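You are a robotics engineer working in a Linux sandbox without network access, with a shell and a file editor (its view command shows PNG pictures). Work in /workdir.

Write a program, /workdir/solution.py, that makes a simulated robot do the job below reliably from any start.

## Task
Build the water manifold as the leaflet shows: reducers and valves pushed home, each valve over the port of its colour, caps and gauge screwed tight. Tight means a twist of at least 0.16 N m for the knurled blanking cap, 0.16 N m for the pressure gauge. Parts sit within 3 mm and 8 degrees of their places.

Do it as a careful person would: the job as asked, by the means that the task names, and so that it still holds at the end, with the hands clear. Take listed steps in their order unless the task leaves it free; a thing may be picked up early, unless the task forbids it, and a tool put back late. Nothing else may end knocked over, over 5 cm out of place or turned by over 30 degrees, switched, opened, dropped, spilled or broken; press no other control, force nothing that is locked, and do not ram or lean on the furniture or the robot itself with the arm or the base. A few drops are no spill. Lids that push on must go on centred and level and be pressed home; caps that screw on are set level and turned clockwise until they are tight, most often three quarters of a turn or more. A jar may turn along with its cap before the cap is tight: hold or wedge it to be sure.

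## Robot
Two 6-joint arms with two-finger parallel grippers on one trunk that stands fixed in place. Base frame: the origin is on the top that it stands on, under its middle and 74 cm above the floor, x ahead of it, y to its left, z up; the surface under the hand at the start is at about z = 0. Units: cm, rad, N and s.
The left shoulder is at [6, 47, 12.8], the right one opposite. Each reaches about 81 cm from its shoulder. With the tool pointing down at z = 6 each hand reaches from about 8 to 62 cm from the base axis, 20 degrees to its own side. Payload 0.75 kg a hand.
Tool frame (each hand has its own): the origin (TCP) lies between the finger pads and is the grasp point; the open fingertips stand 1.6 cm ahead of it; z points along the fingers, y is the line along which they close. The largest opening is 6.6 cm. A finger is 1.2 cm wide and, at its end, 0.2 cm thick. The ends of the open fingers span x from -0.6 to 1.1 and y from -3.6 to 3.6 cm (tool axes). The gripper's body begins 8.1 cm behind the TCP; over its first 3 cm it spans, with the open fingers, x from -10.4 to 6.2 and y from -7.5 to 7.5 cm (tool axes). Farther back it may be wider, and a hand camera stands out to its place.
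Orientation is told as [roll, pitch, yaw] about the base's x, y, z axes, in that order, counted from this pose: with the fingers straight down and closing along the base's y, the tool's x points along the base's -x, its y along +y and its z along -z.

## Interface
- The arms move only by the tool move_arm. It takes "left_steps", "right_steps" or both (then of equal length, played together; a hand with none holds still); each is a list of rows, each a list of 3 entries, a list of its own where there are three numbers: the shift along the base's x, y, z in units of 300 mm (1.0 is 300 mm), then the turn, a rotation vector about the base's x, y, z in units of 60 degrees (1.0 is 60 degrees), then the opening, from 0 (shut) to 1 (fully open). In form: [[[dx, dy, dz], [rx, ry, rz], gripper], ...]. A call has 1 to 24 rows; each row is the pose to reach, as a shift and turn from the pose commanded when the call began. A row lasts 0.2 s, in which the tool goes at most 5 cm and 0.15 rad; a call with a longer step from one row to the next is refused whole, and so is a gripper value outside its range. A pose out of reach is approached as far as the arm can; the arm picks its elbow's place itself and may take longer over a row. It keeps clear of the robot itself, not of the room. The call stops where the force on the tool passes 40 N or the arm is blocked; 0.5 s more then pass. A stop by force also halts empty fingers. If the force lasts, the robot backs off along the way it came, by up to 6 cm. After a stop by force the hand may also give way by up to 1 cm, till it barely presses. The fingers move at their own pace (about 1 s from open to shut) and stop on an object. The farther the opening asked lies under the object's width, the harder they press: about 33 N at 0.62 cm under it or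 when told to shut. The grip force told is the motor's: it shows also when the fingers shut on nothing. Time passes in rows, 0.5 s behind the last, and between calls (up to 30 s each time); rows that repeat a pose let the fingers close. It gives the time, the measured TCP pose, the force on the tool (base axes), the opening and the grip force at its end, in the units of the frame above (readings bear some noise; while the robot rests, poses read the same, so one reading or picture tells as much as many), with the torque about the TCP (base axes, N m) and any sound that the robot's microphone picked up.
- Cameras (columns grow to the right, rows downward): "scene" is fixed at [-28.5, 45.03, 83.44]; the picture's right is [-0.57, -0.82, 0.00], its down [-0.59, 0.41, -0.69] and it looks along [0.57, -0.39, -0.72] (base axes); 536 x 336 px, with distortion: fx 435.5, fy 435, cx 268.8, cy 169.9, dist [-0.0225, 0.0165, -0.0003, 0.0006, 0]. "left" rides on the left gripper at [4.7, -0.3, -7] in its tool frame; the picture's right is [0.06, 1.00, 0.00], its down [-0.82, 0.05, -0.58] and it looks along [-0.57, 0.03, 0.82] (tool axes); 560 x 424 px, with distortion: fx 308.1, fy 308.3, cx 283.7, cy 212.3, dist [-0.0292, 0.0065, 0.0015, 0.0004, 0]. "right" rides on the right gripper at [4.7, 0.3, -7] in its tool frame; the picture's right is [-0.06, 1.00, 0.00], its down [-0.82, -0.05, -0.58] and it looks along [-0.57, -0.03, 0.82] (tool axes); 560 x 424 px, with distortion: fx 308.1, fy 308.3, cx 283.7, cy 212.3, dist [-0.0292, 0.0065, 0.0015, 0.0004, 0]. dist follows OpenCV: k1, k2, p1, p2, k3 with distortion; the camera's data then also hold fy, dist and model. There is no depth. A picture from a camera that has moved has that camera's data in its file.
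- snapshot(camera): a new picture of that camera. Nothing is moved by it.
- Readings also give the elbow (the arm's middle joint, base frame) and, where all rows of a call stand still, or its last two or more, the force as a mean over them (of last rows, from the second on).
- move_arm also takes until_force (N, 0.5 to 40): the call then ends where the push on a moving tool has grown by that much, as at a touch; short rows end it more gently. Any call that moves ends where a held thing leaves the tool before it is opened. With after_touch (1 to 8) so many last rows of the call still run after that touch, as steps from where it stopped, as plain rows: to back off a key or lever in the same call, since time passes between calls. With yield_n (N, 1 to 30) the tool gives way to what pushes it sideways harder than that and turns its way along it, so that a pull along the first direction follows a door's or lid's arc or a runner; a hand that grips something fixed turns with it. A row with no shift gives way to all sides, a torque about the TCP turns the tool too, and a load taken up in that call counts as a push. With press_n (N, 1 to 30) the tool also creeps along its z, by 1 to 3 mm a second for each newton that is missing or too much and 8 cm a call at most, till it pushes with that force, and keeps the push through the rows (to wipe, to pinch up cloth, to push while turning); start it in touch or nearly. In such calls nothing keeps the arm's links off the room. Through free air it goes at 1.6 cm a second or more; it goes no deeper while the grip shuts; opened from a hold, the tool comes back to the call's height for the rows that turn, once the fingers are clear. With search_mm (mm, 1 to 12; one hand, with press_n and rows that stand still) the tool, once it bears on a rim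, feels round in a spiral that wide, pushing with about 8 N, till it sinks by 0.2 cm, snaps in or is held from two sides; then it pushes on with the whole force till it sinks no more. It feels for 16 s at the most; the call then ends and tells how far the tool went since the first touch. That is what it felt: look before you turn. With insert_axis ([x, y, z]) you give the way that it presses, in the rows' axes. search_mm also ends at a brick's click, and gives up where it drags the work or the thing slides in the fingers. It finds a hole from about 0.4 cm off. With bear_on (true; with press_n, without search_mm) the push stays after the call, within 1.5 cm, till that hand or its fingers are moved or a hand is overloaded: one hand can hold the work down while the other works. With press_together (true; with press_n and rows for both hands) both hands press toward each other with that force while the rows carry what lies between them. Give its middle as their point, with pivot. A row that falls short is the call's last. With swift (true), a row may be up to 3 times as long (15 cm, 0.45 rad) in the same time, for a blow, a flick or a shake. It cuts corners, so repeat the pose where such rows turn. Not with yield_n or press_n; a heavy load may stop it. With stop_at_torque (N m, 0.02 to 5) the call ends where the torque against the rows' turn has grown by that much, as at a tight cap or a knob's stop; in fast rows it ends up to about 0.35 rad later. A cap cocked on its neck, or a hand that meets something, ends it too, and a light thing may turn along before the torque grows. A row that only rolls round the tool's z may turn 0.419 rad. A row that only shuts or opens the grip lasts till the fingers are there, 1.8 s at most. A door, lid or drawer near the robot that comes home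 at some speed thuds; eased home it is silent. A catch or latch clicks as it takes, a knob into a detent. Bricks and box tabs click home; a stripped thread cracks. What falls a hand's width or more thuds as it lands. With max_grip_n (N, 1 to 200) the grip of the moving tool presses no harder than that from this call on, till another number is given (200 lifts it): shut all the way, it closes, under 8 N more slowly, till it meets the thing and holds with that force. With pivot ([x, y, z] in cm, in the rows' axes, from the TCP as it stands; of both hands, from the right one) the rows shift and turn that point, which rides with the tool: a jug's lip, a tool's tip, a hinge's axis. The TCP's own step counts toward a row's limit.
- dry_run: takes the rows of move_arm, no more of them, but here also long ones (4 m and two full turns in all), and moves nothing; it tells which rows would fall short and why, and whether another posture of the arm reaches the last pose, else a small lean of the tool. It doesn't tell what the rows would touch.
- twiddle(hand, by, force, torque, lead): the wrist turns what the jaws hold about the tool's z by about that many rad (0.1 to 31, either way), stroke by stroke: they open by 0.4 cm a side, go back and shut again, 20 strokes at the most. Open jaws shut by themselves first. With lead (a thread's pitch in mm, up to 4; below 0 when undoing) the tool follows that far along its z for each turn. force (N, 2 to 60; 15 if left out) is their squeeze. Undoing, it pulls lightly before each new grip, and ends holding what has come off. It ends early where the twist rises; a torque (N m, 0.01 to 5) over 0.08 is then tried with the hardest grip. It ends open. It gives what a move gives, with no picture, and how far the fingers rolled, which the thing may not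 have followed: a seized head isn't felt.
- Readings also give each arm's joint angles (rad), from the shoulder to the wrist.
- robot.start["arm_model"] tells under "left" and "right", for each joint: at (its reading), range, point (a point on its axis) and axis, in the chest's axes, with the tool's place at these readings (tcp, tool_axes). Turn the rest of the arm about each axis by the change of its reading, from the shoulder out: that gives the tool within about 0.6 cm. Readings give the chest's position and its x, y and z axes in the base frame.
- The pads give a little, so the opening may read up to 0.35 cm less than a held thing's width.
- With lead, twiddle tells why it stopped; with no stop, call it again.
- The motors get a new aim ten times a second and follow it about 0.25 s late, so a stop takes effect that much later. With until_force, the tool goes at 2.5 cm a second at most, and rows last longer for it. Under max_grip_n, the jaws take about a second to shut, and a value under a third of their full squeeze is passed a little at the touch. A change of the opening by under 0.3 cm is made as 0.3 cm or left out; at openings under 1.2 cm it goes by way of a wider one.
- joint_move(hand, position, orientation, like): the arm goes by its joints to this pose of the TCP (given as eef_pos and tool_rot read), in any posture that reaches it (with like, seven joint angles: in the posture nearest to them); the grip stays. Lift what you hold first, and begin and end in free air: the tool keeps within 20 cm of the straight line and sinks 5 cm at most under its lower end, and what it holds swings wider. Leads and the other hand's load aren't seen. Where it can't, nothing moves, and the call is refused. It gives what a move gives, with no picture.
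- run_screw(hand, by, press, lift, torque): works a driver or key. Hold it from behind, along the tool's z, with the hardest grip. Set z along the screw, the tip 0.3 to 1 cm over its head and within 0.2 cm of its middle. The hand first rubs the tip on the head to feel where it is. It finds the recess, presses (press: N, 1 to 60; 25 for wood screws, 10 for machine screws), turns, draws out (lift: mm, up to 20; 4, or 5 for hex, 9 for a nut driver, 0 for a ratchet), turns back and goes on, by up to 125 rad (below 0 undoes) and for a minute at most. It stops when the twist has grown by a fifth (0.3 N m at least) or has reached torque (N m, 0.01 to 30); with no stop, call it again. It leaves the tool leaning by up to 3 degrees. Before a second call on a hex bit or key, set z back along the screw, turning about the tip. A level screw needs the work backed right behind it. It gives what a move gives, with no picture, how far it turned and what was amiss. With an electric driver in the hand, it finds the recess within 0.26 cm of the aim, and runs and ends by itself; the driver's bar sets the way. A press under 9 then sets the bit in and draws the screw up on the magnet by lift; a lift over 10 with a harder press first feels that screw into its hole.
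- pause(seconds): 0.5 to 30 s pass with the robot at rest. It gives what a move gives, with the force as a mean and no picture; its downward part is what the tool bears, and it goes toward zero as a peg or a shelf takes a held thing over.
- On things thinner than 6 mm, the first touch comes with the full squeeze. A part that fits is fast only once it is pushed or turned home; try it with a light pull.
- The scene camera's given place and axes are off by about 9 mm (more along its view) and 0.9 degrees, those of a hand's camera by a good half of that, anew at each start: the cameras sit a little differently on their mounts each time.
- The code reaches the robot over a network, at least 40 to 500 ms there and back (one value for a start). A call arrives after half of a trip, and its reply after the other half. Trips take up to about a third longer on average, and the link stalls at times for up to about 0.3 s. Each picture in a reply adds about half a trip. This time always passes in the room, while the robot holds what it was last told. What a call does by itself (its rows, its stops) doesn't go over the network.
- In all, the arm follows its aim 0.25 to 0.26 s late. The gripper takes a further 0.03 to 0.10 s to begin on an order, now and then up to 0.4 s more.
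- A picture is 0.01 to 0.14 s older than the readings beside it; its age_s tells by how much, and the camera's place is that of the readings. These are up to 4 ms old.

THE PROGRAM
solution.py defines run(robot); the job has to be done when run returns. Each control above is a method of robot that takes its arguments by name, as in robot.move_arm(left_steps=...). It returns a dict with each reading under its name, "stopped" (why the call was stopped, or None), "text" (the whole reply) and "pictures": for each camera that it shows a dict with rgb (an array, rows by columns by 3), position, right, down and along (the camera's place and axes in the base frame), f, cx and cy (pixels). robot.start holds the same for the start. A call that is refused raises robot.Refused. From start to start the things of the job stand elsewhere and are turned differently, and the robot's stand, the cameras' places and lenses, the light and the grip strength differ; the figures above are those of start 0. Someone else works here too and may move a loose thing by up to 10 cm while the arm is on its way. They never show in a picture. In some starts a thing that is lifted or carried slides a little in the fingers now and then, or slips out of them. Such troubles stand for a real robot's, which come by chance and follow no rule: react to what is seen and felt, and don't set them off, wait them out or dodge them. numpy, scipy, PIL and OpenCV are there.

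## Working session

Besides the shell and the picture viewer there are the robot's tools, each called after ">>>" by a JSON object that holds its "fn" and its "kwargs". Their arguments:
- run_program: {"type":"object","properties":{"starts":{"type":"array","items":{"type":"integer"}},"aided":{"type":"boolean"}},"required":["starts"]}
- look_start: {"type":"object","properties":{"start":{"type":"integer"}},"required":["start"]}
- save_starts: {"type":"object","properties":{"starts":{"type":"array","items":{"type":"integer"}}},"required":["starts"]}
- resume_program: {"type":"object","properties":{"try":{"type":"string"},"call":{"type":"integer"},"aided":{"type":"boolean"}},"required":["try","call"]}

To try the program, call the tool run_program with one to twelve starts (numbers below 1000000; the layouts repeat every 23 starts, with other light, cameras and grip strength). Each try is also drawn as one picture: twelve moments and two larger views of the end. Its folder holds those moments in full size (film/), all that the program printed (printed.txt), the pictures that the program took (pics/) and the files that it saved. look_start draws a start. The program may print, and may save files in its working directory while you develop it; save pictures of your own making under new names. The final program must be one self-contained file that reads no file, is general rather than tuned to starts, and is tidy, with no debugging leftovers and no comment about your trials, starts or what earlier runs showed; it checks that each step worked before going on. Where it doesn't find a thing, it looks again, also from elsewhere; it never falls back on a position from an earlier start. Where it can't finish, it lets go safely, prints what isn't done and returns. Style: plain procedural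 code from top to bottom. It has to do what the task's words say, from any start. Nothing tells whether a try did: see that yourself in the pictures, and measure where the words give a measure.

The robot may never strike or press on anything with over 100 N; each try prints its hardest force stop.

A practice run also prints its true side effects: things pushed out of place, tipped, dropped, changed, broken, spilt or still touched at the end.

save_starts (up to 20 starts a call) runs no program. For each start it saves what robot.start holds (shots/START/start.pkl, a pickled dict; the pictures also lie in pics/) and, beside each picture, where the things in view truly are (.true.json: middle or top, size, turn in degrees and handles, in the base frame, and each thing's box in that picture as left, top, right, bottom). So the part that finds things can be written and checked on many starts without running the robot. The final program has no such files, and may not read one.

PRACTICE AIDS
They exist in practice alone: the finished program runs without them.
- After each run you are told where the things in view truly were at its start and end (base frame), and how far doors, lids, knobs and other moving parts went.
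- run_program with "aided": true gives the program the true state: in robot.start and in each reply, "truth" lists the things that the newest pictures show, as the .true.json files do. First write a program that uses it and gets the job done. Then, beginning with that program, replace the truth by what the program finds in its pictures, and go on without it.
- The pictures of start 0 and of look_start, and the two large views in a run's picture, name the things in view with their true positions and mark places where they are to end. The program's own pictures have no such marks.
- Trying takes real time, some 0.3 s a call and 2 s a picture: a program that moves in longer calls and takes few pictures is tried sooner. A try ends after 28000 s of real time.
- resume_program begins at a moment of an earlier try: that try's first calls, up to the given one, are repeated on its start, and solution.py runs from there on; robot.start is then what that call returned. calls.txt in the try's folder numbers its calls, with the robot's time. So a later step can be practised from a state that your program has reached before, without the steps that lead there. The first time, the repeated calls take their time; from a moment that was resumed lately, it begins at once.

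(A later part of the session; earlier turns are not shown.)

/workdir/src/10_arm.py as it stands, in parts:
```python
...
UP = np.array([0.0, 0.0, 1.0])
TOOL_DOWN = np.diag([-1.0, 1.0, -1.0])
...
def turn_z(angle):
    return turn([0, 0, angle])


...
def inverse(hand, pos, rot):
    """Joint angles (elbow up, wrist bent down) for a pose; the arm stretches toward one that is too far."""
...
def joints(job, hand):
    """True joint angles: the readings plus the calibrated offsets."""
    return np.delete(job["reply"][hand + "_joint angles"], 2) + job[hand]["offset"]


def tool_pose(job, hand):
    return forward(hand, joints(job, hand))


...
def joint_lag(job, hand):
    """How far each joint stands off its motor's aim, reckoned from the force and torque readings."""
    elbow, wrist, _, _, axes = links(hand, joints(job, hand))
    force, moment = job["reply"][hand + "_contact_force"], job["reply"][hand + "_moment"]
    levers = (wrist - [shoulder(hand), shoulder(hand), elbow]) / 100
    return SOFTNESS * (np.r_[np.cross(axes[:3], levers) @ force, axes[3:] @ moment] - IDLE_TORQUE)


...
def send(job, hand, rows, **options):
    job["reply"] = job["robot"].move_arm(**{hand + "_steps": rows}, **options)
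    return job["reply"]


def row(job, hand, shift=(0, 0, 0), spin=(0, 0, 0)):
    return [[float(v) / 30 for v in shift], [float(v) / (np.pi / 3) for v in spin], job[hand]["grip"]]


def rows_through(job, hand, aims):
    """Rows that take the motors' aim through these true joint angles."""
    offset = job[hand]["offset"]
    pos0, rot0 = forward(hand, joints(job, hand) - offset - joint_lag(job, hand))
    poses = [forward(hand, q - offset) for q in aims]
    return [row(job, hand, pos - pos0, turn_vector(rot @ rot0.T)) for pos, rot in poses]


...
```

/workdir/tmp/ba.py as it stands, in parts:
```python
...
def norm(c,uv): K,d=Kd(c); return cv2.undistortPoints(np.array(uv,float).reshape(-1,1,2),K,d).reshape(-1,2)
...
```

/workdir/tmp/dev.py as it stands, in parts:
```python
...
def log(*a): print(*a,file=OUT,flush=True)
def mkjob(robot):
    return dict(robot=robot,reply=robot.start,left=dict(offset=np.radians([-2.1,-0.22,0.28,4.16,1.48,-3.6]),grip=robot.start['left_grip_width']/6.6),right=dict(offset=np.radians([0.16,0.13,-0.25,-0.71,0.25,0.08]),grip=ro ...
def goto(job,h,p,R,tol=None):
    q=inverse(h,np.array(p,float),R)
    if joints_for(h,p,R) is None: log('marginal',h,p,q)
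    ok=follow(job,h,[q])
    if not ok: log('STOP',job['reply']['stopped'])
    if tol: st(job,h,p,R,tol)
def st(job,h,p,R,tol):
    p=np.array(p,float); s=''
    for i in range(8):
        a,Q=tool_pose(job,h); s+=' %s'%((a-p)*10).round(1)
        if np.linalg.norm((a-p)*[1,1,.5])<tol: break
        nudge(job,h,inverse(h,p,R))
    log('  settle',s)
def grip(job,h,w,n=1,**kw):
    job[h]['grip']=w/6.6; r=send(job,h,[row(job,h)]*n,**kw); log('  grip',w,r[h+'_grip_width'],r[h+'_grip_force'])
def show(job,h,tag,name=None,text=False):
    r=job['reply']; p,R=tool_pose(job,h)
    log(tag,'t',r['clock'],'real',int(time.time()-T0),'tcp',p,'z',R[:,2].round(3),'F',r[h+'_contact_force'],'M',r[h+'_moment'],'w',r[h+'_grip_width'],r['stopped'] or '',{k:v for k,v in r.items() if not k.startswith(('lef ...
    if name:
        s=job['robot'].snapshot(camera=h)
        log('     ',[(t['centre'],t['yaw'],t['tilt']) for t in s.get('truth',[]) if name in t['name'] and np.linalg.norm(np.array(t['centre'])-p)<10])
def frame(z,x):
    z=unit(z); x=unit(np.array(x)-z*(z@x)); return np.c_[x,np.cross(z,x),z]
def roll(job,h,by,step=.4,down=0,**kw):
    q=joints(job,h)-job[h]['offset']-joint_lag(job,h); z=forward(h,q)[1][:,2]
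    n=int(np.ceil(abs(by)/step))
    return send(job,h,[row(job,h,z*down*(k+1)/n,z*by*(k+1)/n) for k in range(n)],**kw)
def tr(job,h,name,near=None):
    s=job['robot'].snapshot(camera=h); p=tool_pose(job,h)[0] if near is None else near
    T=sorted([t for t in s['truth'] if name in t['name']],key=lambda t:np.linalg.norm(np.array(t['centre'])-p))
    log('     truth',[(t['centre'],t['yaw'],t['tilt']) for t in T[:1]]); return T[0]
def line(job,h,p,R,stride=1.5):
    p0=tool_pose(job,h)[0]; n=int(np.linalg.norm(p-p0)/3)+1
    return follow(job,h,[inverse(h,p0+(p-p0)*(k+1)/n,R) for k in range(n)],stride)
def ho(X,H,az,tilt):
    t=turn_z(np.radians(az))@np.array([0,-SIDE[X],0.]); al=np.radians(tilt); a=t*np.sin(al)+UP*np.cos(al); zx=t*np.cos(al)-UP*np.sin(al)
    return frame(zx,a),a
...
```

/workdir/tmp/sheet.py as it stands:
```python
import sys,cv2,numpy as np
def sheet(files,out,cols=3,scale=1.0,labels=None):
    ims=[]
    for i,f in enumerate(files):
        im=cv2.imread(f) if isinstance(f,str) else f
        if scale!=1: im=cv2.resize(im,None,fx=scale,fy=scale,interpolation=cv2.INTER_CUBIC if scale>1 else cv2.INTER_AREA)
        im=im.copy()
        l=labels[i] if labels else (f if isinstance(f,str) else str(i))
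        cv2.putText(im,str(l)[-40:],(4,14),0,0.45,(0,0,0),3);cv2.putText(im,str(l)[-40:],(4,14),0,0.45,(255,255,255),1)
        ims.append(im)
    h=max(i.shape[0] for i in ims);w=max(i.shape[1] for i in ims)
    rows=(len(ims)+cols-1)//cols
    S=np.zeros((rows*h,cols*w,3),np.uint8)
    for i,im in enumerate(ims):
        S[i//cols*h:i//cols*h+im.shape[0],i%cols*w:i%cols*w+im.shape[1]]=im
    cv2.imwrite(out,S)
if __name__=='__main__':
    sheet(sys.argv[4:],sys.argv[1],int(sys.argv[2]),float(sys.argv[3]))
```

```bash
cd /workdir; d=$(ls -d runs/* | tail -1); cat $d/out.txt | cut -c1-260; python3 tmp/sheet.py tmp/a.png 4 0.7 $(ls $d/pics/*.png | grep -v /000_ | head -12)
```

```text
  settle  [-0.  -0.1  7.1] [-0.8 -1.2  1. ]
  settle  [ 2.1 -1.7  4.4] [-0.6 -0.3 -0.1]
  grip 0 2.04 32.9
picked t 10.5 real 18 tcp [33.84 28.26  1.81] z [-0.01  0.   -1.  ] F [3.5, -3.1, 5.8] M [0.21, 0.38, 0.03] w 2.04  {}
present t 15.5 real 30 tcp [30.79  1.92 20.96] z [-0.29 -0.62 -0.73] F [-9.9, 11.0, -3.1] M [0.22, 0.04, -0.16] w 2.04  {}
      [([29.8, 0.0, 21.9], 56.0, 47)]
     truth [([29.8, 0.0, 21.9], 56.0, 47)]
  settle  [-0.3 -3.5  0.3] [-1.5  0.1 -1. ] [0.9 1.6 2. ] [ 1.5 -1.  -2.2] [0.2 0.3 3.1] [ 0.2 -0.3 -0.3]
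before t 26.4 real 56 tcp [27.88 -4.2  26.47] z [ 0.3   0.64 -0.71] F [2.5, 3.7, 5.6] M [-0.27, 0.25, 0.02] w 3.6  {}
      [([29.9, -0.1, 22.0], 56.0, 47)]
  settle  [-0.4 -3.9  3.3] [-1.6  0.9 -0.8] [1.1 0.8 3.3] [-0.2 -0.1 -0.4]
at t 32.1 real 71 tcp [28.92 -1.87 23.91] z [ 0.3   0.64 -0.7 ] F [-0.2, 1.1, 4.4] M [-0.01, -0.09, 0.02] w 3.6  {}
  grip 0 1.38 33.3
closed t 33.4 real 74 tcp [28.8  -1.86 23.68] z [ 0.29  0.64 -0.71] F [-2.4, -3.6, 0.0] M [0.34, -0.24, -0.04] w 1.38  {}
      [([29.7, -0.2, 21.8], 55.0, 47)]
  grip 4.5 4.53 0.1
alone t 37.5 real 86 tcp [28.79 -1.89 23.65] z [ 0.29  0.64 -0.71] F [-1.4, -3.7, -0.3] M [0.26, -0.16, -0.06] w 1.35  {}
      [([29.7, -0.2, 21.7], 55.0, 45)]
  settle  [-3.3 -1.8  4.8] [2.1 0.4 1. ] [-0.4  1.6  3.8] [-2.2  0.8 -1.6] [ 1.3 -1.1 -0.4]
     truth [([28.4, -8.1, 14.7], 83.0, 1)]
off [ 0.27  0.01 -2.66]
  settle  [ 4. -1. 32.] [ 1.4 -0.   4.8] [ 0.2 -0.3 -0.4]
over t 52.6 real 132 tcp [27.75 -8.04 14.12] z [-0. -0. -1.] F [1.3, 1.0, 5.7] M [-0.4, 0.07, -0.02] w 1.35  {}
      [([27.9, -8.0, 11.4], 83.0, 1)]
press 5 t 54.9 real 140 tcp [27.74 -8.05 12.63] z [ 0. -0. -1.] F [2.4, 2.0, 5.9] M [-0.32, 0.12, -0.01] w 1.35  {}
      [([28.0, -8.0, 9.9], 83.0, 0)]
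press 10 t 57.4 real 148 tcp [27.77 -8.01 11.42] z [ 0.    0.01 -1.  ] F [2.2, 3.3, 17.6] M [-0.58, 0.25, 0.0] w 1.35  {}
      [([28.0, -8.0, 8.8], 83.0, 0)]
press 20 t 59.8 real 157 tcp [27.85 -7.95 11.44] z [ 0.01  0.02 -1.  ] F [0.6, -1.1, 23.8] M [-0.59, 0.24, -0.04] w 1.35  {}
      [([28.0, -7.9, 8.8], 82.0, 1)]
press 30 t 62.6 real 168 tcp [27.9  -8.05 10.72] z [ 0.01  0.02 -1.  ] F [-2.8, -6.3, 37.1] M [-0.82, 0.29, -0.04] w 1.35  {'heard': 'snap'}
      [([28.0, -8.0, 8.7], 82.0, 0)]
push t 64.2 real 174 tcp [27.93 -8.07 10.72] z [ 0.01  0.02 -1.  ] F [-3.8, -5.9, 0.4] M [0.26, -0.16, -0.01] w 1.35 stopped in row 2 (right hand): the force on the tool passed its limit at 45 N (the readings are from after the stop); the commanded pose is now
      [([28.0, -8.0, 8.7], 82.0, 0)]
push t 65.8 real 180 tcp [27.91 -8.1  10.72] z [ 0.01  0.02 -1.  ] F [0.2, -1.5, 2.9] M [-0.08, 0.09, -0.01] w 1.35  {'stops so far': '1, the hardest at 45 N'}
      [([28.0, -8.0, 8.7], 82.0, 0)]
push t 67.3 real 186 tcp [27.91 -8.1  10.72] z [ 0.01  0.02 -1.  ] F [0.8, 2.0, 7.2] M [-0.5, 0.3, -0.01] w 1.35  {'stops so far': '1, the hardest at 45 N'}
      [([28.0, -8.0, 8.7], 82.0, 0)]
```

View /workdir/tmp/a.png

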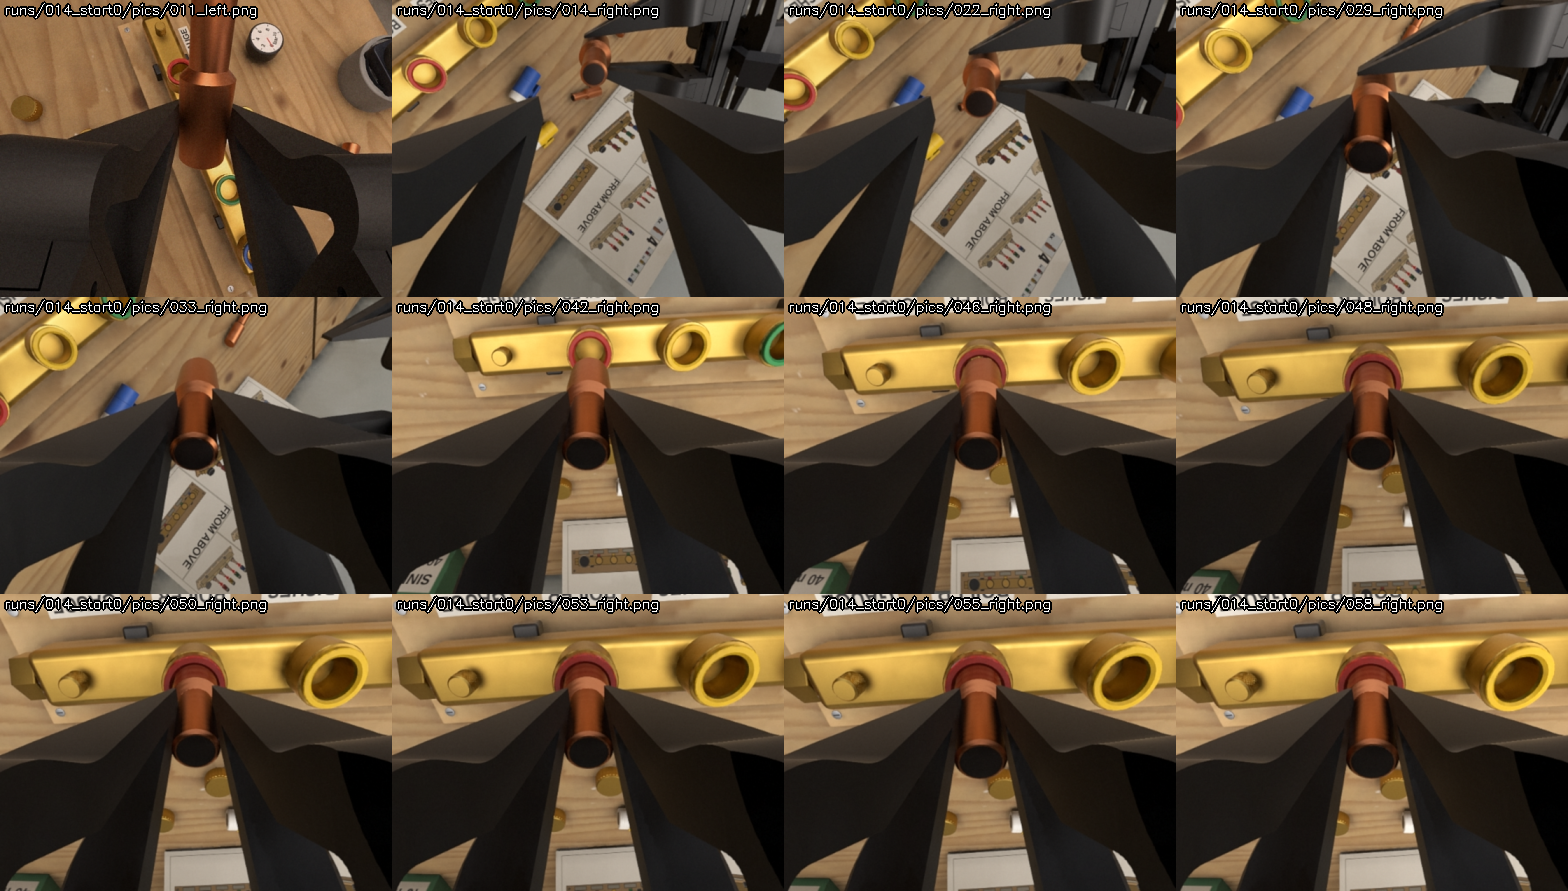

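```bash
cd /workdir
sed -n '40,52p' runs/014_start0/calls.txt; cat > tmp/t.py <<'E'
def run(robot):
    job=mkjob(robot); D=TOOL_DOWN; X,Y='left','right'
    grip(job,Y,3.6); line(job,Y,np.array([28,-8,18.]),D,2); goto(job,Y,[26,-24,26],D)
    l=turn_z(np.radians(13))[:,0]; a=turn_z(np.radians(-77))[:,0]; c=np.array([39.3,.8,1.35])
    R=frame(-UP,a); p=c-.5*a; p[2]=1.95
    job[X]['grip']=5.8/6.6
    goto(job,X,p+16*UP,R); line(job,X,p+3*UP,R,3); st(job,X,p+3*UP,R,.2); line(job,X,p,R); st(job,X,p,R,.15); grip(job,X,0); show(job,X,'picked','blue')
    line(job,X,p+16*UP,R,3); lx=np.sign(l@R[:,1])
    H=np.array([32,0,23.]); RX,a=ho(X,H,-25,45); l=lx*RX[:,1]
    goto(job,X,H-.5*a+.65*l-.6*RX[:,2],RX); show(job,X,'present','blue')
    RY=frame(-a,l); job[Y]['grip']=4.6/6.6; log(inverse(Y,H+2.5*a,RY))
    goto(job,Y,H+9*a,RY); t=tr(job,Y,'blue'); H=np.array(t['centre'])-.65*l
    line(job,Y,H+6*a,RY); st(job,Y,H+6*a,RY,.2)
    line(job,Y,H+2.6*a,RY); st(job,Y,H+2.6*a,RY,.15); show(job,Y,'at'); grip(job,Y,0); show(job,Y,'closed','blue')
    grip(job,X,5.8); p,R=tool_pose(job,X); line(job,X,p-7*R[:,2],R,2); show(job,Y,'alone','blue')
    goto(job,X,[30,30,24],D)
    port=np.array([28,-8,12.4]); goto(job,Y,port+8*UP,D,.2); t=tr(job,Y,'blue')
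    off=np.array(t['centre'])-tool_pose(job,Y)[0]+[.65,0,0]; log('off',off)
    st(job,Y,port+(2.8+.4)*UP-off,D,.08); show(job,Y,'over','blue')
    for f,n in ((8,8),(16,6),(24,6),(30,8)):
        r=send(job,Y,[row(job,Y)]*n,press_n=f); show(job,Y,'press %d'%f,'blue')
        if r.get('heard'): break
E
cat src/10_arm.py tmp/dev.py tmp/t.py > solution.py
```

```text
40 57.4 s move_arm
41 57.6 s snapshot
42 59.8 s move_arm
43 60.1 s snapshot
44 62.6 s move_arm
45 62.8 s snapshot
46 64.2 s move_arm
47 64.5 s snapshot
48 65.8 s move_arm
49 66.0 s snapshot
50 67.3 s move_arm
51 67.6 s snapshot
```

>>> {"fn": "resume_program", "kwargs": {"try": "014_start0", "call": 48, "aided": true}}

```text
start 0: the program ran to its end; ended at 135 s after 41 calls; force stops 1, the hardest at 45 N; side effects: manifold valve1 is still touched; picture: runs/015_start0/film.png
truly, at the start (base frame, cm): copper reducer middle [10.8, 10.4, 1.1], turned 46.0 degrees; blue valve middle [39.3, 0.8, 1.2], turned 13.0 degrees; knurled blanking cap middle [21.3, -1.5, 0.8], turned 160.0 degrees; copper reducer middle [32.4, 27.4, 1.1], turned -153.0 degrees; green valve middle [2.4, -22.9, 1.2], turned 8.0 degrees; knurled blanking cap middle [21.5, 30.0, 0.8], turned -108.0 degrees; copper reducer middle [49.5, 10.2, 1.1], turned -122.0 degrees; yellow valve middle [48.8, -2.5, 1.2], turned -7.0 degrees; knurled blanking cap middle [41.7, -6.2, 0.8], turned -88.0 degrees; copper reducer middle [44.0, 27.2, 1.1], turned 107.0 degrees; red valve middle [39.0, -46.9, 1.2], turned -20.0 degrees; knurled blanking cap middle [48.2, -13.7, 0.8], turned 163.0 degrees; pressure gauge middle [14.2, -10.6, 1.6], turned -129.0 degrees; leaflet middle [65.9, 6.6, 13.3], turned -89.0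 degrees
truly, at the end (base frame, cm): copper reducer middle [10.8, 10.4, 1.1], turned 46.0 degrees; blue valve middle [27.3, -7.9, 13.2], turned -102.0 degrees; knurled blanking cap middle [21.3, -1.5, 0.8], turned 160.0 degrees; copper reducer middle [28.0, -8.0, 8.7], turned 82.0 degrees; green valve middle [2.4, -22.9, 1.2], turned 8.0 degrees; knurled blanking cap middle [21.5, 30.0, 0.8], turned -108.0 degrees; copper reducer middle [49.5, 10.2, 1.1], turned -122.0 degrees; yellow valve middle [48.8, -2.5, 1.2], turned -7.0 degrees; knurled blanking cap middle [41.7, -6.2, 0.8], turned -88.0 degrees; copper reducer middle [44.0, 27.2, 1.1], turned 107.0 degrees; red valve middle [39.0, -46.9, 1.2], turned -20.0 degrees; knurled blanking cap middle [48.2, -13.7, 0.8], turned 163.0 degrees; pressure gauge middle [14.2, -10.6, 1.6], turned -129.0 degrees; leaflet middle [65.9, 6.6, 13.3], turned -89.0 degrees
```

```bash
cd /workdir; d=$(ls -d runs/* | tail -1); cat $d/out.txt | cut -c1-260; python3 tmp/sheet.py tmp/a.png 4 0.7 $(ls $d/pics/*.png | grep -v /000_ | tail -12)
```

```text
  grip 3.6 3.57 0.1
marginal left [39.19  1.29 17.95] [ 0.94  0.96  0.2  -0.    1.99  2.74]
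  settle  [ 0.4  0.7 10.8] [-0.   0.3  0.3]
  settle  [ 1.6 -1.6 10.7] [ 0.   0.2 -0.7]
  grip 0 3.96 32.3
picked t 84.1 real 199 tcp [39.22  1.33  1.88] z [-0. -0. -1.] F [-7.6, 12.0, 2.9] M [-0.39, -0.07, -0.02] w 3.96  {'stops so far': '1, the hardest at 45 N'}
      [([39.1, 0.8, 1.2], 11.0, 91)]
present t 89.8 real 220 tcp [33.08  0.19 22.69] z [-0.32 -0.64 -0.7 ] F [15.7, -16.5, 3.5] M [0.31, 0.1, -0.2] w 3.93  {'stops so far': '1, the hardest at 45 N'}
      [([32.5, -0.6, 22.7], 47.0, 45)]
[ 1.04  0.07  1.61  0.11  0.68 -1.73]
     truth [([32.5, -0.5, 22.8], 47.0, 45)]
  settle  [ 0.5 -1.7  8.2] [-2.6  0.8 -2.2] [-0.5  0.2 -0.5]
  settle  [-0.4 -4.8 -2.2] [-0.9  2.6  0.9] [-0.   0.6 -0.6]
at t 106.2 real 268 tcp [31.13 -1.84 24.58] z [ 0.3   0.64 -0.71] F [5.9, 13.4, 1.6] M [0.07, -0.17, -0.03] w 4.56  {'stops so far': '1, the hardest at 45 N'}
  grip 0 2.52 32.6
closed t 107.8 real 273 tcp [30.96 -1.82 24.82] z [ 0.3   0.65 -0.7 ] F [5.5, 9.8, 0.8] M [0.09, 0.04, 0.08] w 2.52  {'stops so far': '1, the hardest at 45 N'}
      [([32.2, -0.6, 22.9], 47.0, 45)]
  grip 5.8 5.85 0.0
alone t 111.6 real 283 tcp [31.   -1.92 24.7 ] z [ 0.3   0.64 -0.7 ] F [4.4, 7.3, -0.4] M [0.24, -0.08, -0.04] w 2.52  {'stops so far': '1, the hardest at 45 N'}
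      [([32.2, -0.7, 22.9], 47.0, 45)]
  settle  [-1.1  0.3  2.9]
     truth [([27.3, -7.8, 18.3], -103.0, 3)]
off [ 0.06  0.17 -2.39]
  settle  [-0.5  2.  27. ] [-1.9  0.5  3.3] [0.6 0.2 1.1] [ 0.2 -0.6 -0.7]
over t 127.3 real 322 tcp [27.96 -8.24 17.92] z [-0.  0. -1.] F [0.9, 1.4, 4.8] M [-0.28, 0.24, 0.03] w 2.52  {'stops so far': '1, the hardest at 45 N'}
      [([27.3, -8.1, 15.4], -103.0, 2)]
press 8 t 130.1 real 331 tcp [27.94 -8.13 16.36] z [-0.    0.01 -1.  ] F [1.7, 3.3, 9.9] M [-0.23, 0.27, 0.0] w 2.52  {'stops so far': '1, the hardest at 45 N'}
      [([27.3, -7.9, 14.0], -103.0, 2)]
press 16 t 132.4 real 342 tcp [27.95 -8.13 16.08] z [ 0.01  0.02 -1.  ] F [2.5, 3.7, 21.5] M [-0.58, 0.46, 0.01] w 2.52  {'stops so far': '1, the hardest at 45 N'}
      [([27.3, -7.9, 13.7], -103.0, 2)]
press 24 t 134.8 real 351 tcp [28.03 -8.08 15.57] z [ 0.01  0.03 -1.  ] F [0.8, 3.2, 29.0] M [-0.64, 0.43, -0.06] w 2.52  {'heard': 'snap', 'stops so far': '1, the hardest at 45 N'}
      [([27.3, -7.9, 13.2], -102.0, 1)]
```

View /workdir/tmp/a.png

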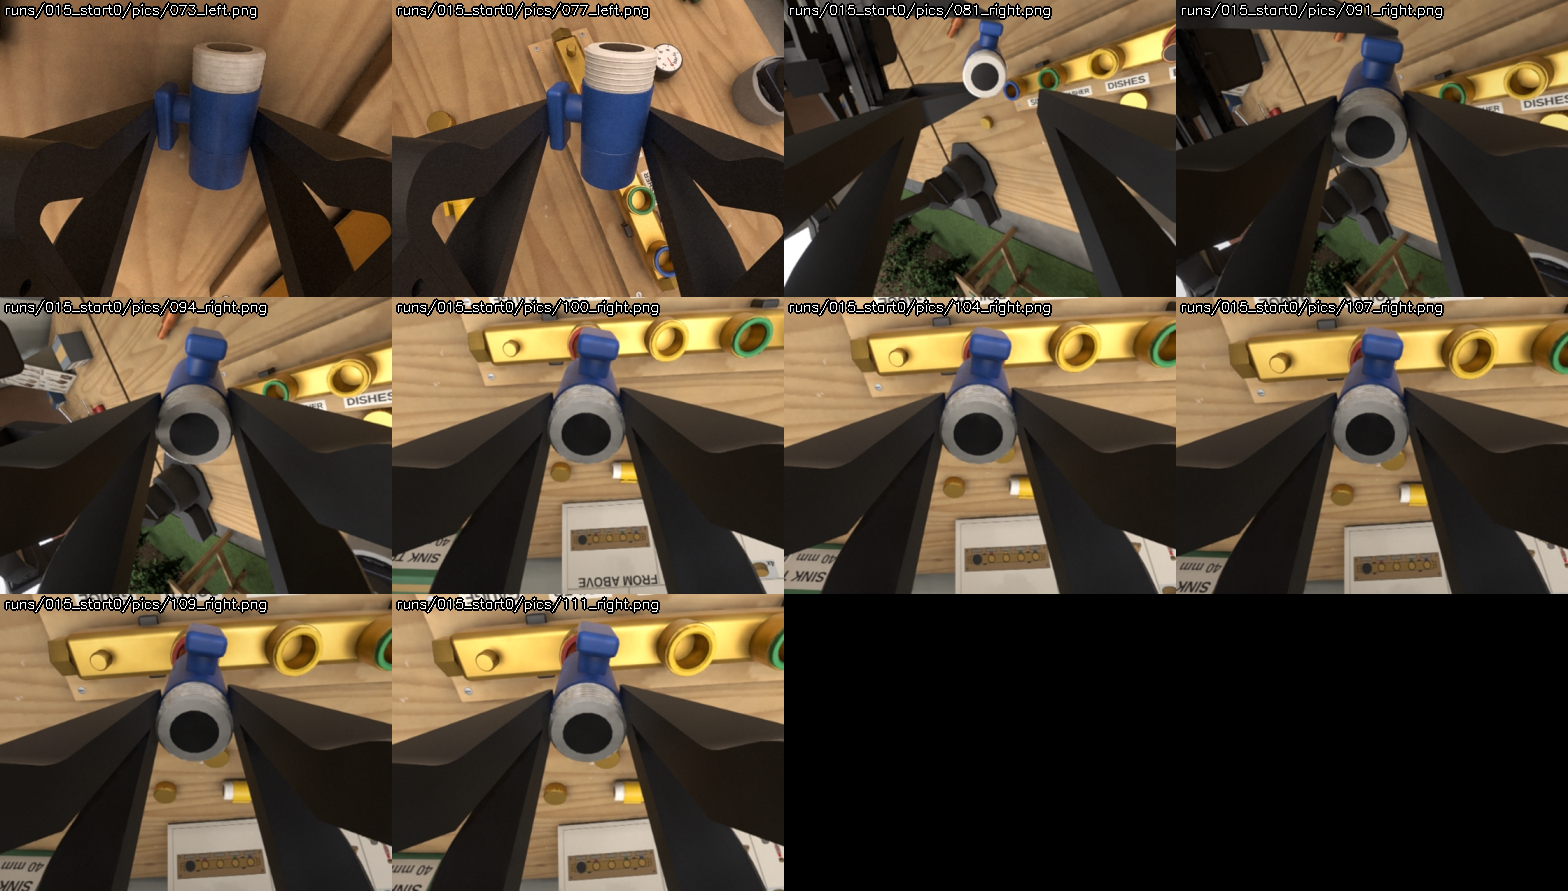

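```bash
cd /workdir
tail -3 runs/015_start0/calls.txt; cat > tmp/t.py <<'E'
def run(robot):
    job=mkjob(robot); D=TOOL_DOWN; h='right'; job[h]['grip']=0
    st(job,h,[27.96,-8.1,15.6],D,.15); show(job,h,'relaxed')
    for k in range(4):
        roll(job,h,-.06,.02); show(job,h,'rolled %.3f'%joints(job,h)[5],'blue' if k%2 else None)
    grip(job,h,4.6); line(job,h,np.array([28,-8,21.]),D,2); show(job,h,'off','blue')
    c=np.array([41.7,-6.2,2.0]); goto(job,h,[38,-8,20],D); R=turn_z(np.radians(120))@D; goto(job,h,c+4*UP,R,.2); line(job,h,c,R); st(job,h,c,R,.15); grip(job,h,0); show(job,h,'cap','cap')
    line(job,h,np.array([38,-7,21]),R,3); port=np.array([28,-8,16.0]); goto(job,h,port+4*UP,R,.2); t=tr(job,h,'cap'); off=np.array(t['centre'])-tool_pose(job,h)[0]; log('off',off)
    st(job,h,port+(.8+.4)*UP-off,R,.08); show(job,h,'over','cap')
    send(job,h,[row(job,h)]*8,press_n=6); show(job,h,'pressed','cap')
    for k in range(6):
        p=tool_pose(job,h)[0]
        for i in range(4):
            r=roll(job,h,1.05,.15,.02,stop_at_torque=.2,max_grip_n=20); show(job,h,'  turned q5 %.2f'%joints(job,h)[5])
            if r['stopped']: break
        tr(job,h,'cap'); tr(job,h,'blue')
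        if r['stopped']:
            for i in range(3):
                r=roll(job,h,.04,.02); show(job,h,'  more %.3f'%joints(job,h)[5])
            tr(job,h,'blue'); break
        grip(job,h,4.4); p=np.r_[port[:2]-off[:2]*0,p[2]-.1]; goto(job,h,p+.2*UP,R,.15); grip(job,h,0); show(job,h,'gripped')
    grip(job,h,5); line(job,h,port+8*UP,tool_pose(job,h)[1]); show(job,h,'end','cap')
E
cat src/10_arm.py tmp/dev.py tmp/t.py > solution.py
```

```text
87 132.7 s snapshot
88 134.8 s move_arm
89 135.0 s snapshot
```

>>> {"fn": "resume_program", "kwargs": {"try": "015_start0", "call": 88, "aided": true}}

```text
start 0: the program ran to its end; ended at 218 s after 53 calls; force stops 0; side effects: none; picture: runs/016_start0/film.png
truly, at the start (base frame, cm): copper reducer middle [10.8, 10.4, 1.1], turned 46.0 degrees; blue valve middle [39.3, 0.8, 1.2], turned 13.0 degrees; knurled blanking cap middle [21.3, -1.5, 0.8], turned 160.0 degrees; copper reducer middle [32.4, 27.4, 1.1], turned -153.0 degrees; green valve middle [2.4, -22.9, 1.2], turned 8.0 degrees; knurled blanking cap middle [21.5, 30.0, 0.8], turned -108.0 degrees; copper reducer middle [49.5, 10.2, 1.1], turned -122.0 degrees; yellow valve middle [48.8, -2.5, 1.2], turned -7.0 degrees; knurled blanking cap middle [41.7, -6.2, 0.8], turned -88.0 degrees; copper reducer middle [44.0, 27.2, 1.1], turned 107.0 degrees; red valve middle [39.0, -46.9, 1.2], turned -20.0 degrees; knurled blanking cap middle [48.2, -13.7, 0.8], turned 163.0 degrees; pressure gauge middle [14.2, -10.6, 1.6], turned -129.0 degrees; leaflet middle [65.9, 6.6, 13.3], turned -89.0 degrees
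truly, at the end (base frame, cm): copper reducer middle [10.8, 10.4, 1.1], turned 46.0 degrees; blue valve middle [27.3, -8.0, 13.2], turned -90.0 degrees; knurled blanking cap middle [21.3, -1.5, 0.8], turned 160.0 degrees; copper reducer middle [28.0, -8.0, 8.7], turned 82.0 degrees; green valve middle [2.4, -22.9, 1.2], turned 8.0 degrees; knurled blanking cap middle [21.5, 30.0, 0.8], turned -108.0 degrees; copper reducer middle [49.5, 10.2, 1.1], turned -122.0 degrees; yellow valve middle [48.8, -2.5, 1.2], turned -7.0 degrees; knurled blanking cap middle [27.9, -8.0, 16.1], turned -180.0 degrees; copper reducer middle [44.0, 27.2, 1.1], turned 107.0 degrees; red valve middle [39.0, -46.9, 1.2], turned -20.0 degrees; knurled blanking cap middle [48.2, -13.7, 0.8], turned 163.0 degrees; pressure gauge middle [14.2, -10.6, 1.6], turned -129.0 degrees; leaflet middle [65.9, 6.6, 13.3], turned -89.0 degrees
```

```bash
cd /workdir; d=$(ls -d runs/* | tail -1); cat $d/out.txt | sed "s/{'stops so far[^}]*}//" | cut -c1-260; python3 tmp/sheet.py tmp/a.png 4 0.7 $(ls $d/pics/*.png | grep -v /000_ | tail -16)
```

```text
  settle  [ 0.7  0.2 -0.3]
relaxed t 134.8 real 171 tcp [28.03 -8.08 15.57] z [ 0.01  0.03 -1.  ] F [2.0, 3.6, 28.2] M [-0.63, 0.39, -0.05] w 2.52  {'heard': 'snap', 'stops so far': '1, the hardest at 45 N'}
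rolled 1.017 t 136.1 real 176 tcp [28.03 -8.11 15.51] z [ 0.01  0.03 -1.  ] F [-1.2, -0.9, 26.3] M [-0.74, 0.12, -0.21] w 2.55  
rolled 0.961 t 137.5 real 180 tcp [28.   -8.05 15.51] z [ 0.01  0.03 -1.  ] F [-2.2, -1.1, 26.6] M [-0.77, 0.17, -0.17] w 2.55  
      [([27.3, -7.9, 13.2], -97.0, 0)]
rolled 0.896 t 139.3 real 188 tcp [28.01 -8.05 15.51] z [ 0.01  0.04 -1.  ] F [-0.7, -0.7, 26.4] M [-0.8, 0.13, -0.19] w 2.55  
rolled 0.837 t 140.7 real 193 tcp [28.09 -8.05 15.51] z [ 0.01  0.04 -1.  ] F [-2.0, -2.0, 26.4] M [-0.68, 0.04, -0.2] w 2.55  
      [([27.3, -8.0, 13.2], -90.0, 0)]
  grip 4.6 4.65 0.0
off t 145.1 real 203 tcp [27.92 -8.4  18.5 ] z [ 0.01 -0.   -1.  ] F [-5.2, -8.0, -6.1] M [0.39, -0.06, 0.03] w 4.65  
      [([27.3, -8.0, 13.2], -90.0, 0)]
  settle  [-1.7  0.9  6.1] [ 0.9 -1.1  0.2]
  settle  [1.7 0.3 9.4] [0.8 0.6 0.6]
  grip 0 3.12 32.8
cap t 157.7 real 230 tcp [41.83 -6.12  2.12] z [ 0.01 -0.   -1.  ] F [-8.0, -8.7, 1.5] M [0.26, -0.04, -0.04] w 3.12  
      [([41.8, -6.1, 0.8], -88.0, 0), ([48.2, -13.7, 0.8], 163.0, 0)]
  settle  [-0.   3.1 -5.5] [-0.8  0.5 -0.3]
     truth [([27.9, -8.0, 18.7], -88.0, 0)]
off [-0.02 -0.05 -1.27]
  settle  [-1.  0. 15.] [-0.7 -1.2 -2.7] [ 0.7 -0.4 -1.3] [1.5 0.2 0.2] [-0.2  0.  -2.7] [-0.1  0.1  0. ]
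over t 169.9 real 270 tcp [28.01 -7.93 18.47] z [ 0. -0. -1.] F [1.2, 1.6, -6.5] M [0.25, -0.29, 0.03] w 3.12  
      [([28.0, -8.0, 17.3], -88.0, 0)]
pressed t 172.7 real 279 tcp [28.02 -7.84 17.96] z [ 0.01  0.02 -1.  ] F [3.6, 5.4, 7.8] M [-0.5, 0.08, 0.05] w 3.12  
      [([28.1, -7.9, 16.7], -88.0, 1)]
  turned q5 0.03 t 175.4 real 291 tcp [27.91 -7.93 17.72] z [ 0.03 -0.01 -1.  ] F [-4.7, -7.7, -3.9] M [0.21, 0.01, 0.02] w 3.15  
  turned q5 1.09 t 177.8 real 300 tcp [27.95 -7.97 17.71] z [ 0.04 -0.02 -1.  ] F [-5.8, -10.7, -5.1] M [0.38, -0.06, 0.04] w 3.15  
  turned q5 2.14 t 180.2 real 308 tcp [27.9  -7.92 17.72] z [ 0.05 -0.04 -1.  ] F [-2.3, -5.7, -0.9] M [0.12, 0.06, -0.02] w 3.15  
  turned q5 3.06 t 182.6 real 316 tcp [27.89 -7.94 17.7 ] z [ 0.06 -0.06 -1.  ] F [-5.7, -9.4, -3.0] M [0.09, -0.01, 0.06] w 3.15  
     truth [([28.0, -7.9, 16.5], 40.0, 5)]
     truth [([27.3, -8.0, 13.2], -90.0, 0)]
  grip 4.4 4.44 0.1
  settle  [ 0.3 -0.9 -3.5] [ 1.4 -0.8 -2.4] [-1.1 -0.1  0.2]
  grip 0 3.15 18.1
gripped t 198.3 real 357 tcp [27.85 -8.03 18.02] z [ 0. -0. -1.] F [5.8, 11.2, 0.9] M [-0.11, 0.25, 0.03] w 3.15  
  turned q5 0.02 t 200.7 real 367 tcp [27.81 -8.01 18.07] z [ 0.02 -0.01 -1.  ] F [2.7, 3.2, -0.2] M [0.42, 0.03, 0.07] w 3.15  
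  turned q5 1.08 t 203.1 real 377 tcp [27.7  -8.08 18.11] z [ 0.04 -0.03 -1.  ] F [-3.8, -9.7, -7.3] M [0.51, -0.02, 0.07] w 3.12  
  turned q5 2.13 t 205.5 real 386 tcp [27.71 -8.07 18.17] z [ 0.05 -0.05 -1.  ] F [-4.5, -8.7, -6.6] M [0.42, -0.08, 0.06] w 3.09  
  turned q5 3.06 t 208.7 real 399 tcp [26.77 -7.64 18.48] z [ 0.05 -0.05 -1.  ] F [-1.3, -2.5, -2.0] M [0.29, -0.1, 0.03] w 0.0 stopped in row 8 (right hand): the held thing left the tool; the commanded pose is now the measured one 
     truth [([28.2, -8.1, 16.1], -180.0, 2)]
     truth [([27.4, -8.0, 13.3], -90.0, 2)]
  more 3.062 t 210.7 real 406 tcp [27.15 -7.79 18.53] z [ 0.05 -0.05 -1.  ] F [-0.8, -1.4, -0.5] M [0.1, -0.23, 0.03] w 0.0  
  more 3.061 t 211.8 real 408 tcp [27.45 -7.96 18.53] z [ 0.05 -0.05 -1.  ] F [-4.6, -8.4, -4.9] M [0.23, -0.28, 0.06] w 0.0  
  more 3.061 t 213.1 real 410 tcp [27.57 -8.03 18.53] z [ 0.04 -0.04 -1.  ] F [-1.8, -2.4, -1.4] M [0.12, -0.2, 0.03] w 0.0  
     truth [([27.4, -8.0, 13.3], -90.0, 2)]
  grip 5 5.04 0.1
end t 217.2 real 419 tcp [27.77 -7.97 24.3 ] z [ 0.04 -0.04 -1.  ] F [-8.2, -13.8, -7.7] M [0.24, -0.26, -0.03] w 5.04  
      [([27.9, -8.0, 16.1], -180.0, 1)]
```

View /workdir/tmp/a.png

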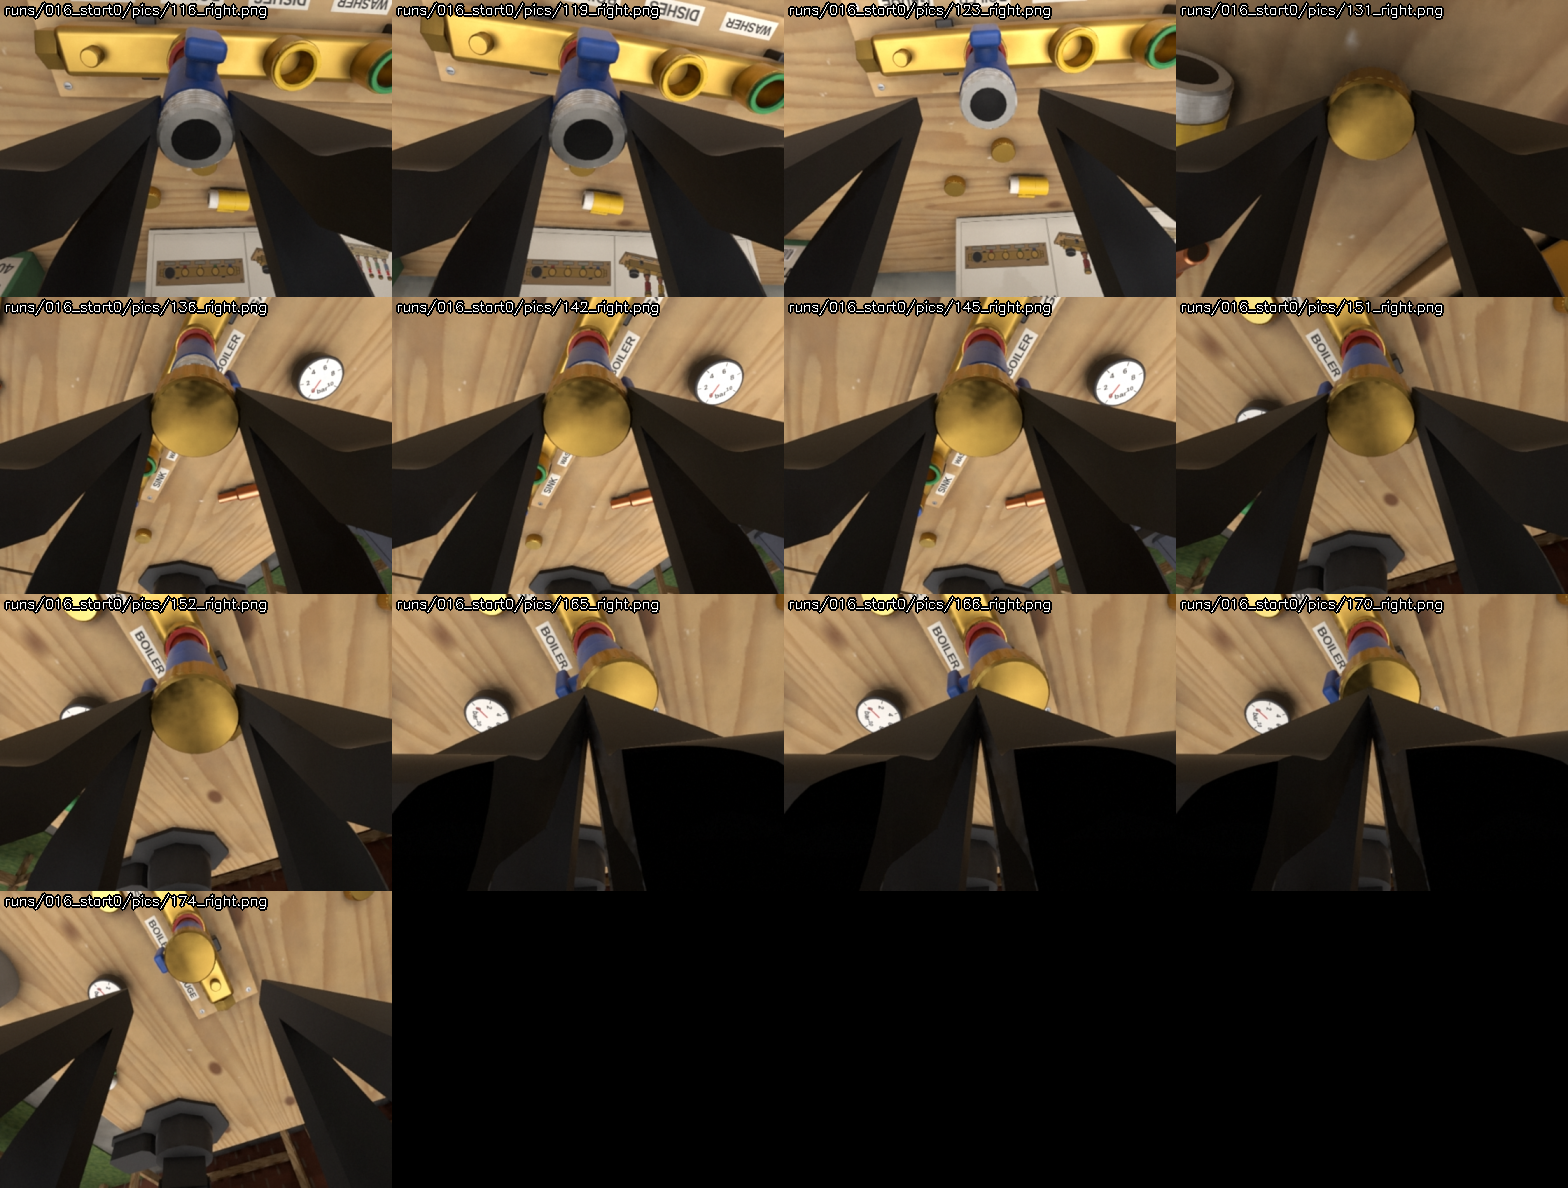

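```bash
cd /workdir; tail -3 runs/016_start0/calls.txt; cat > tmp/t.py <<'E'
def spin(job,h,by,step,**kw):
    q0=joints(job,h); lag=joint_lag(job,h); n=int(np.ceil(abs(by)/step-1e-6))
    aims=[q0-lag+np.r_[0,0,0,0,0,by*(k+1)/n] for k in range(n)]
    return send(job,h,rows_through(job,h,aims),**kw)
def run(robot):
    job=mkjob(robot); D=TOOL_DOWN; h='right'
    R=turn_z(np.radians(170))@D; port=np.array([28,-8,16.0]); grip(job,h,4.6,max_grip_n=200)
    goto(job,h,port+5*UP,R); line(job,h,port+1.2*UP,R); st(job,h,port+1.2*UP,R,.1); grip(job,h,0); show(job,h,'gripped','cap')
    for k in range(20):
        r=spin(job,h,.24,.08,press_n=3); show(job,h,'  q5 %.2f'%joints(job,h)[5])
        if k%2 or r['right_moment'][2]>.15:
            s=robot.snapshot(camera=h); log('      ',[(t['name'][:5],t['centre'],t['yaw'],t['tilt']) for t in s['truth'] if np.linalg.norm(np.array(t['centre'][:2])-port[:2])<2])
        if r['right_moment'][2]>.5 or r['right_grip_width']<2.9: break
    grip(job,h,5); line(job,h,port+8*UP,tool_pose(job,h)[1]); show(job,h,'end','cap')
E
cat src/10_arm.py tmp/dev.py tmp/t.py > solution.py
```

```text
139 215.4 s move_arm
140 217.2 s move_arm
141 217.4 s snapshot
```

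>>> {"fn": "resume_program", "kwargs": {"try": "016_start0", "call": 141, "aided": true}}

```text
start 0: the program ran to its end; ended at 273 s after 42 calls; force stops 0; side effects: none; picture: runs/017_start0/film.png
truly, at the start (base frame, cm): copper reducer middle [10.8, 10.4, 1.1], turned 46.0 degrees; blue valve middle [39.3, 0.8, 1.2], turned 13.0 degrees; knurled blanking cap middle [21.3, -1.5, 0.8], turned 160.0 degrees; copper reducer middle [32.4, 27.4, 1.1], turned -153.0 degrees; green valve middle [2.4, -22.9, 1.2], turned 8.0 degrees; knurled blanking cap middle [21.5, 30.0, 0.8], turned -108.0 degrees; copper reducer middle [49.5, 10.2, 1.1], turned -122.0 degrees; yellow valve middle [48.8, -2.5, 1.2], turned -7.0 degrees; knurled blanking cap middle [41.7, -6.2, 0.8], turned -88.0 degrees; copper reducer middle [44.0, 27.2, 1.1], turned 107.0 degrees; red valve middle [39.0, -46.9, 1.2], turned -20.0 degrees; knurled blanking cap middle [48.2, -13.7, 0.8], turned 163.0 degrees; pressure gauge middle [14.2, -10.6, 1.6], turned -129.0 degrees; leaflet middle [65.9, 6.6, 13.3], turned -89.0 degrees
truly, at the end (base frame, cm): copper reducer middle [10.8, 10.4, 1.1], turned 46.0 degrees; blue valve middle [27.3, -8.0, 13.2], turned -91.0 degrees; knurled blanking cap middle [21.3, -1.5, 0.8], turned 160.0 degrees; copper reducer middle [28.0, -8.0, 8.7], turned 82.0 degrees; green valve middle [2.4, -22.9, 1.2], turned 8.0 degrees; knurled blanking cap middle [21.5, 30.0, 0.8], turned -108.0 degrees; copper reducer middle [49.5, 10.2, 1.1], turned -122.0 degrees; yellow valve middle [48.8, -2.5, 1.2], turned -7.0 degrees; knurled blanking cap middle [27.9, -8.0, 15.9], turned -96.0 degrees; copper reducer middle [44.0, 27.2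, 1.1], turned 107.0 degrees; red valve middle [39.0, -46.9, 1.2], turned -20.0 degrees; knurled blanking cap middle [48.2, -13.7, 0.8], turned 163.0 degrees; pressure gauge middle [14.2, -10.6, 1.6], turned -129.0 degrees; leaflet middle [65.9, 6.6, 13.3], turned -89.0 degrees
```

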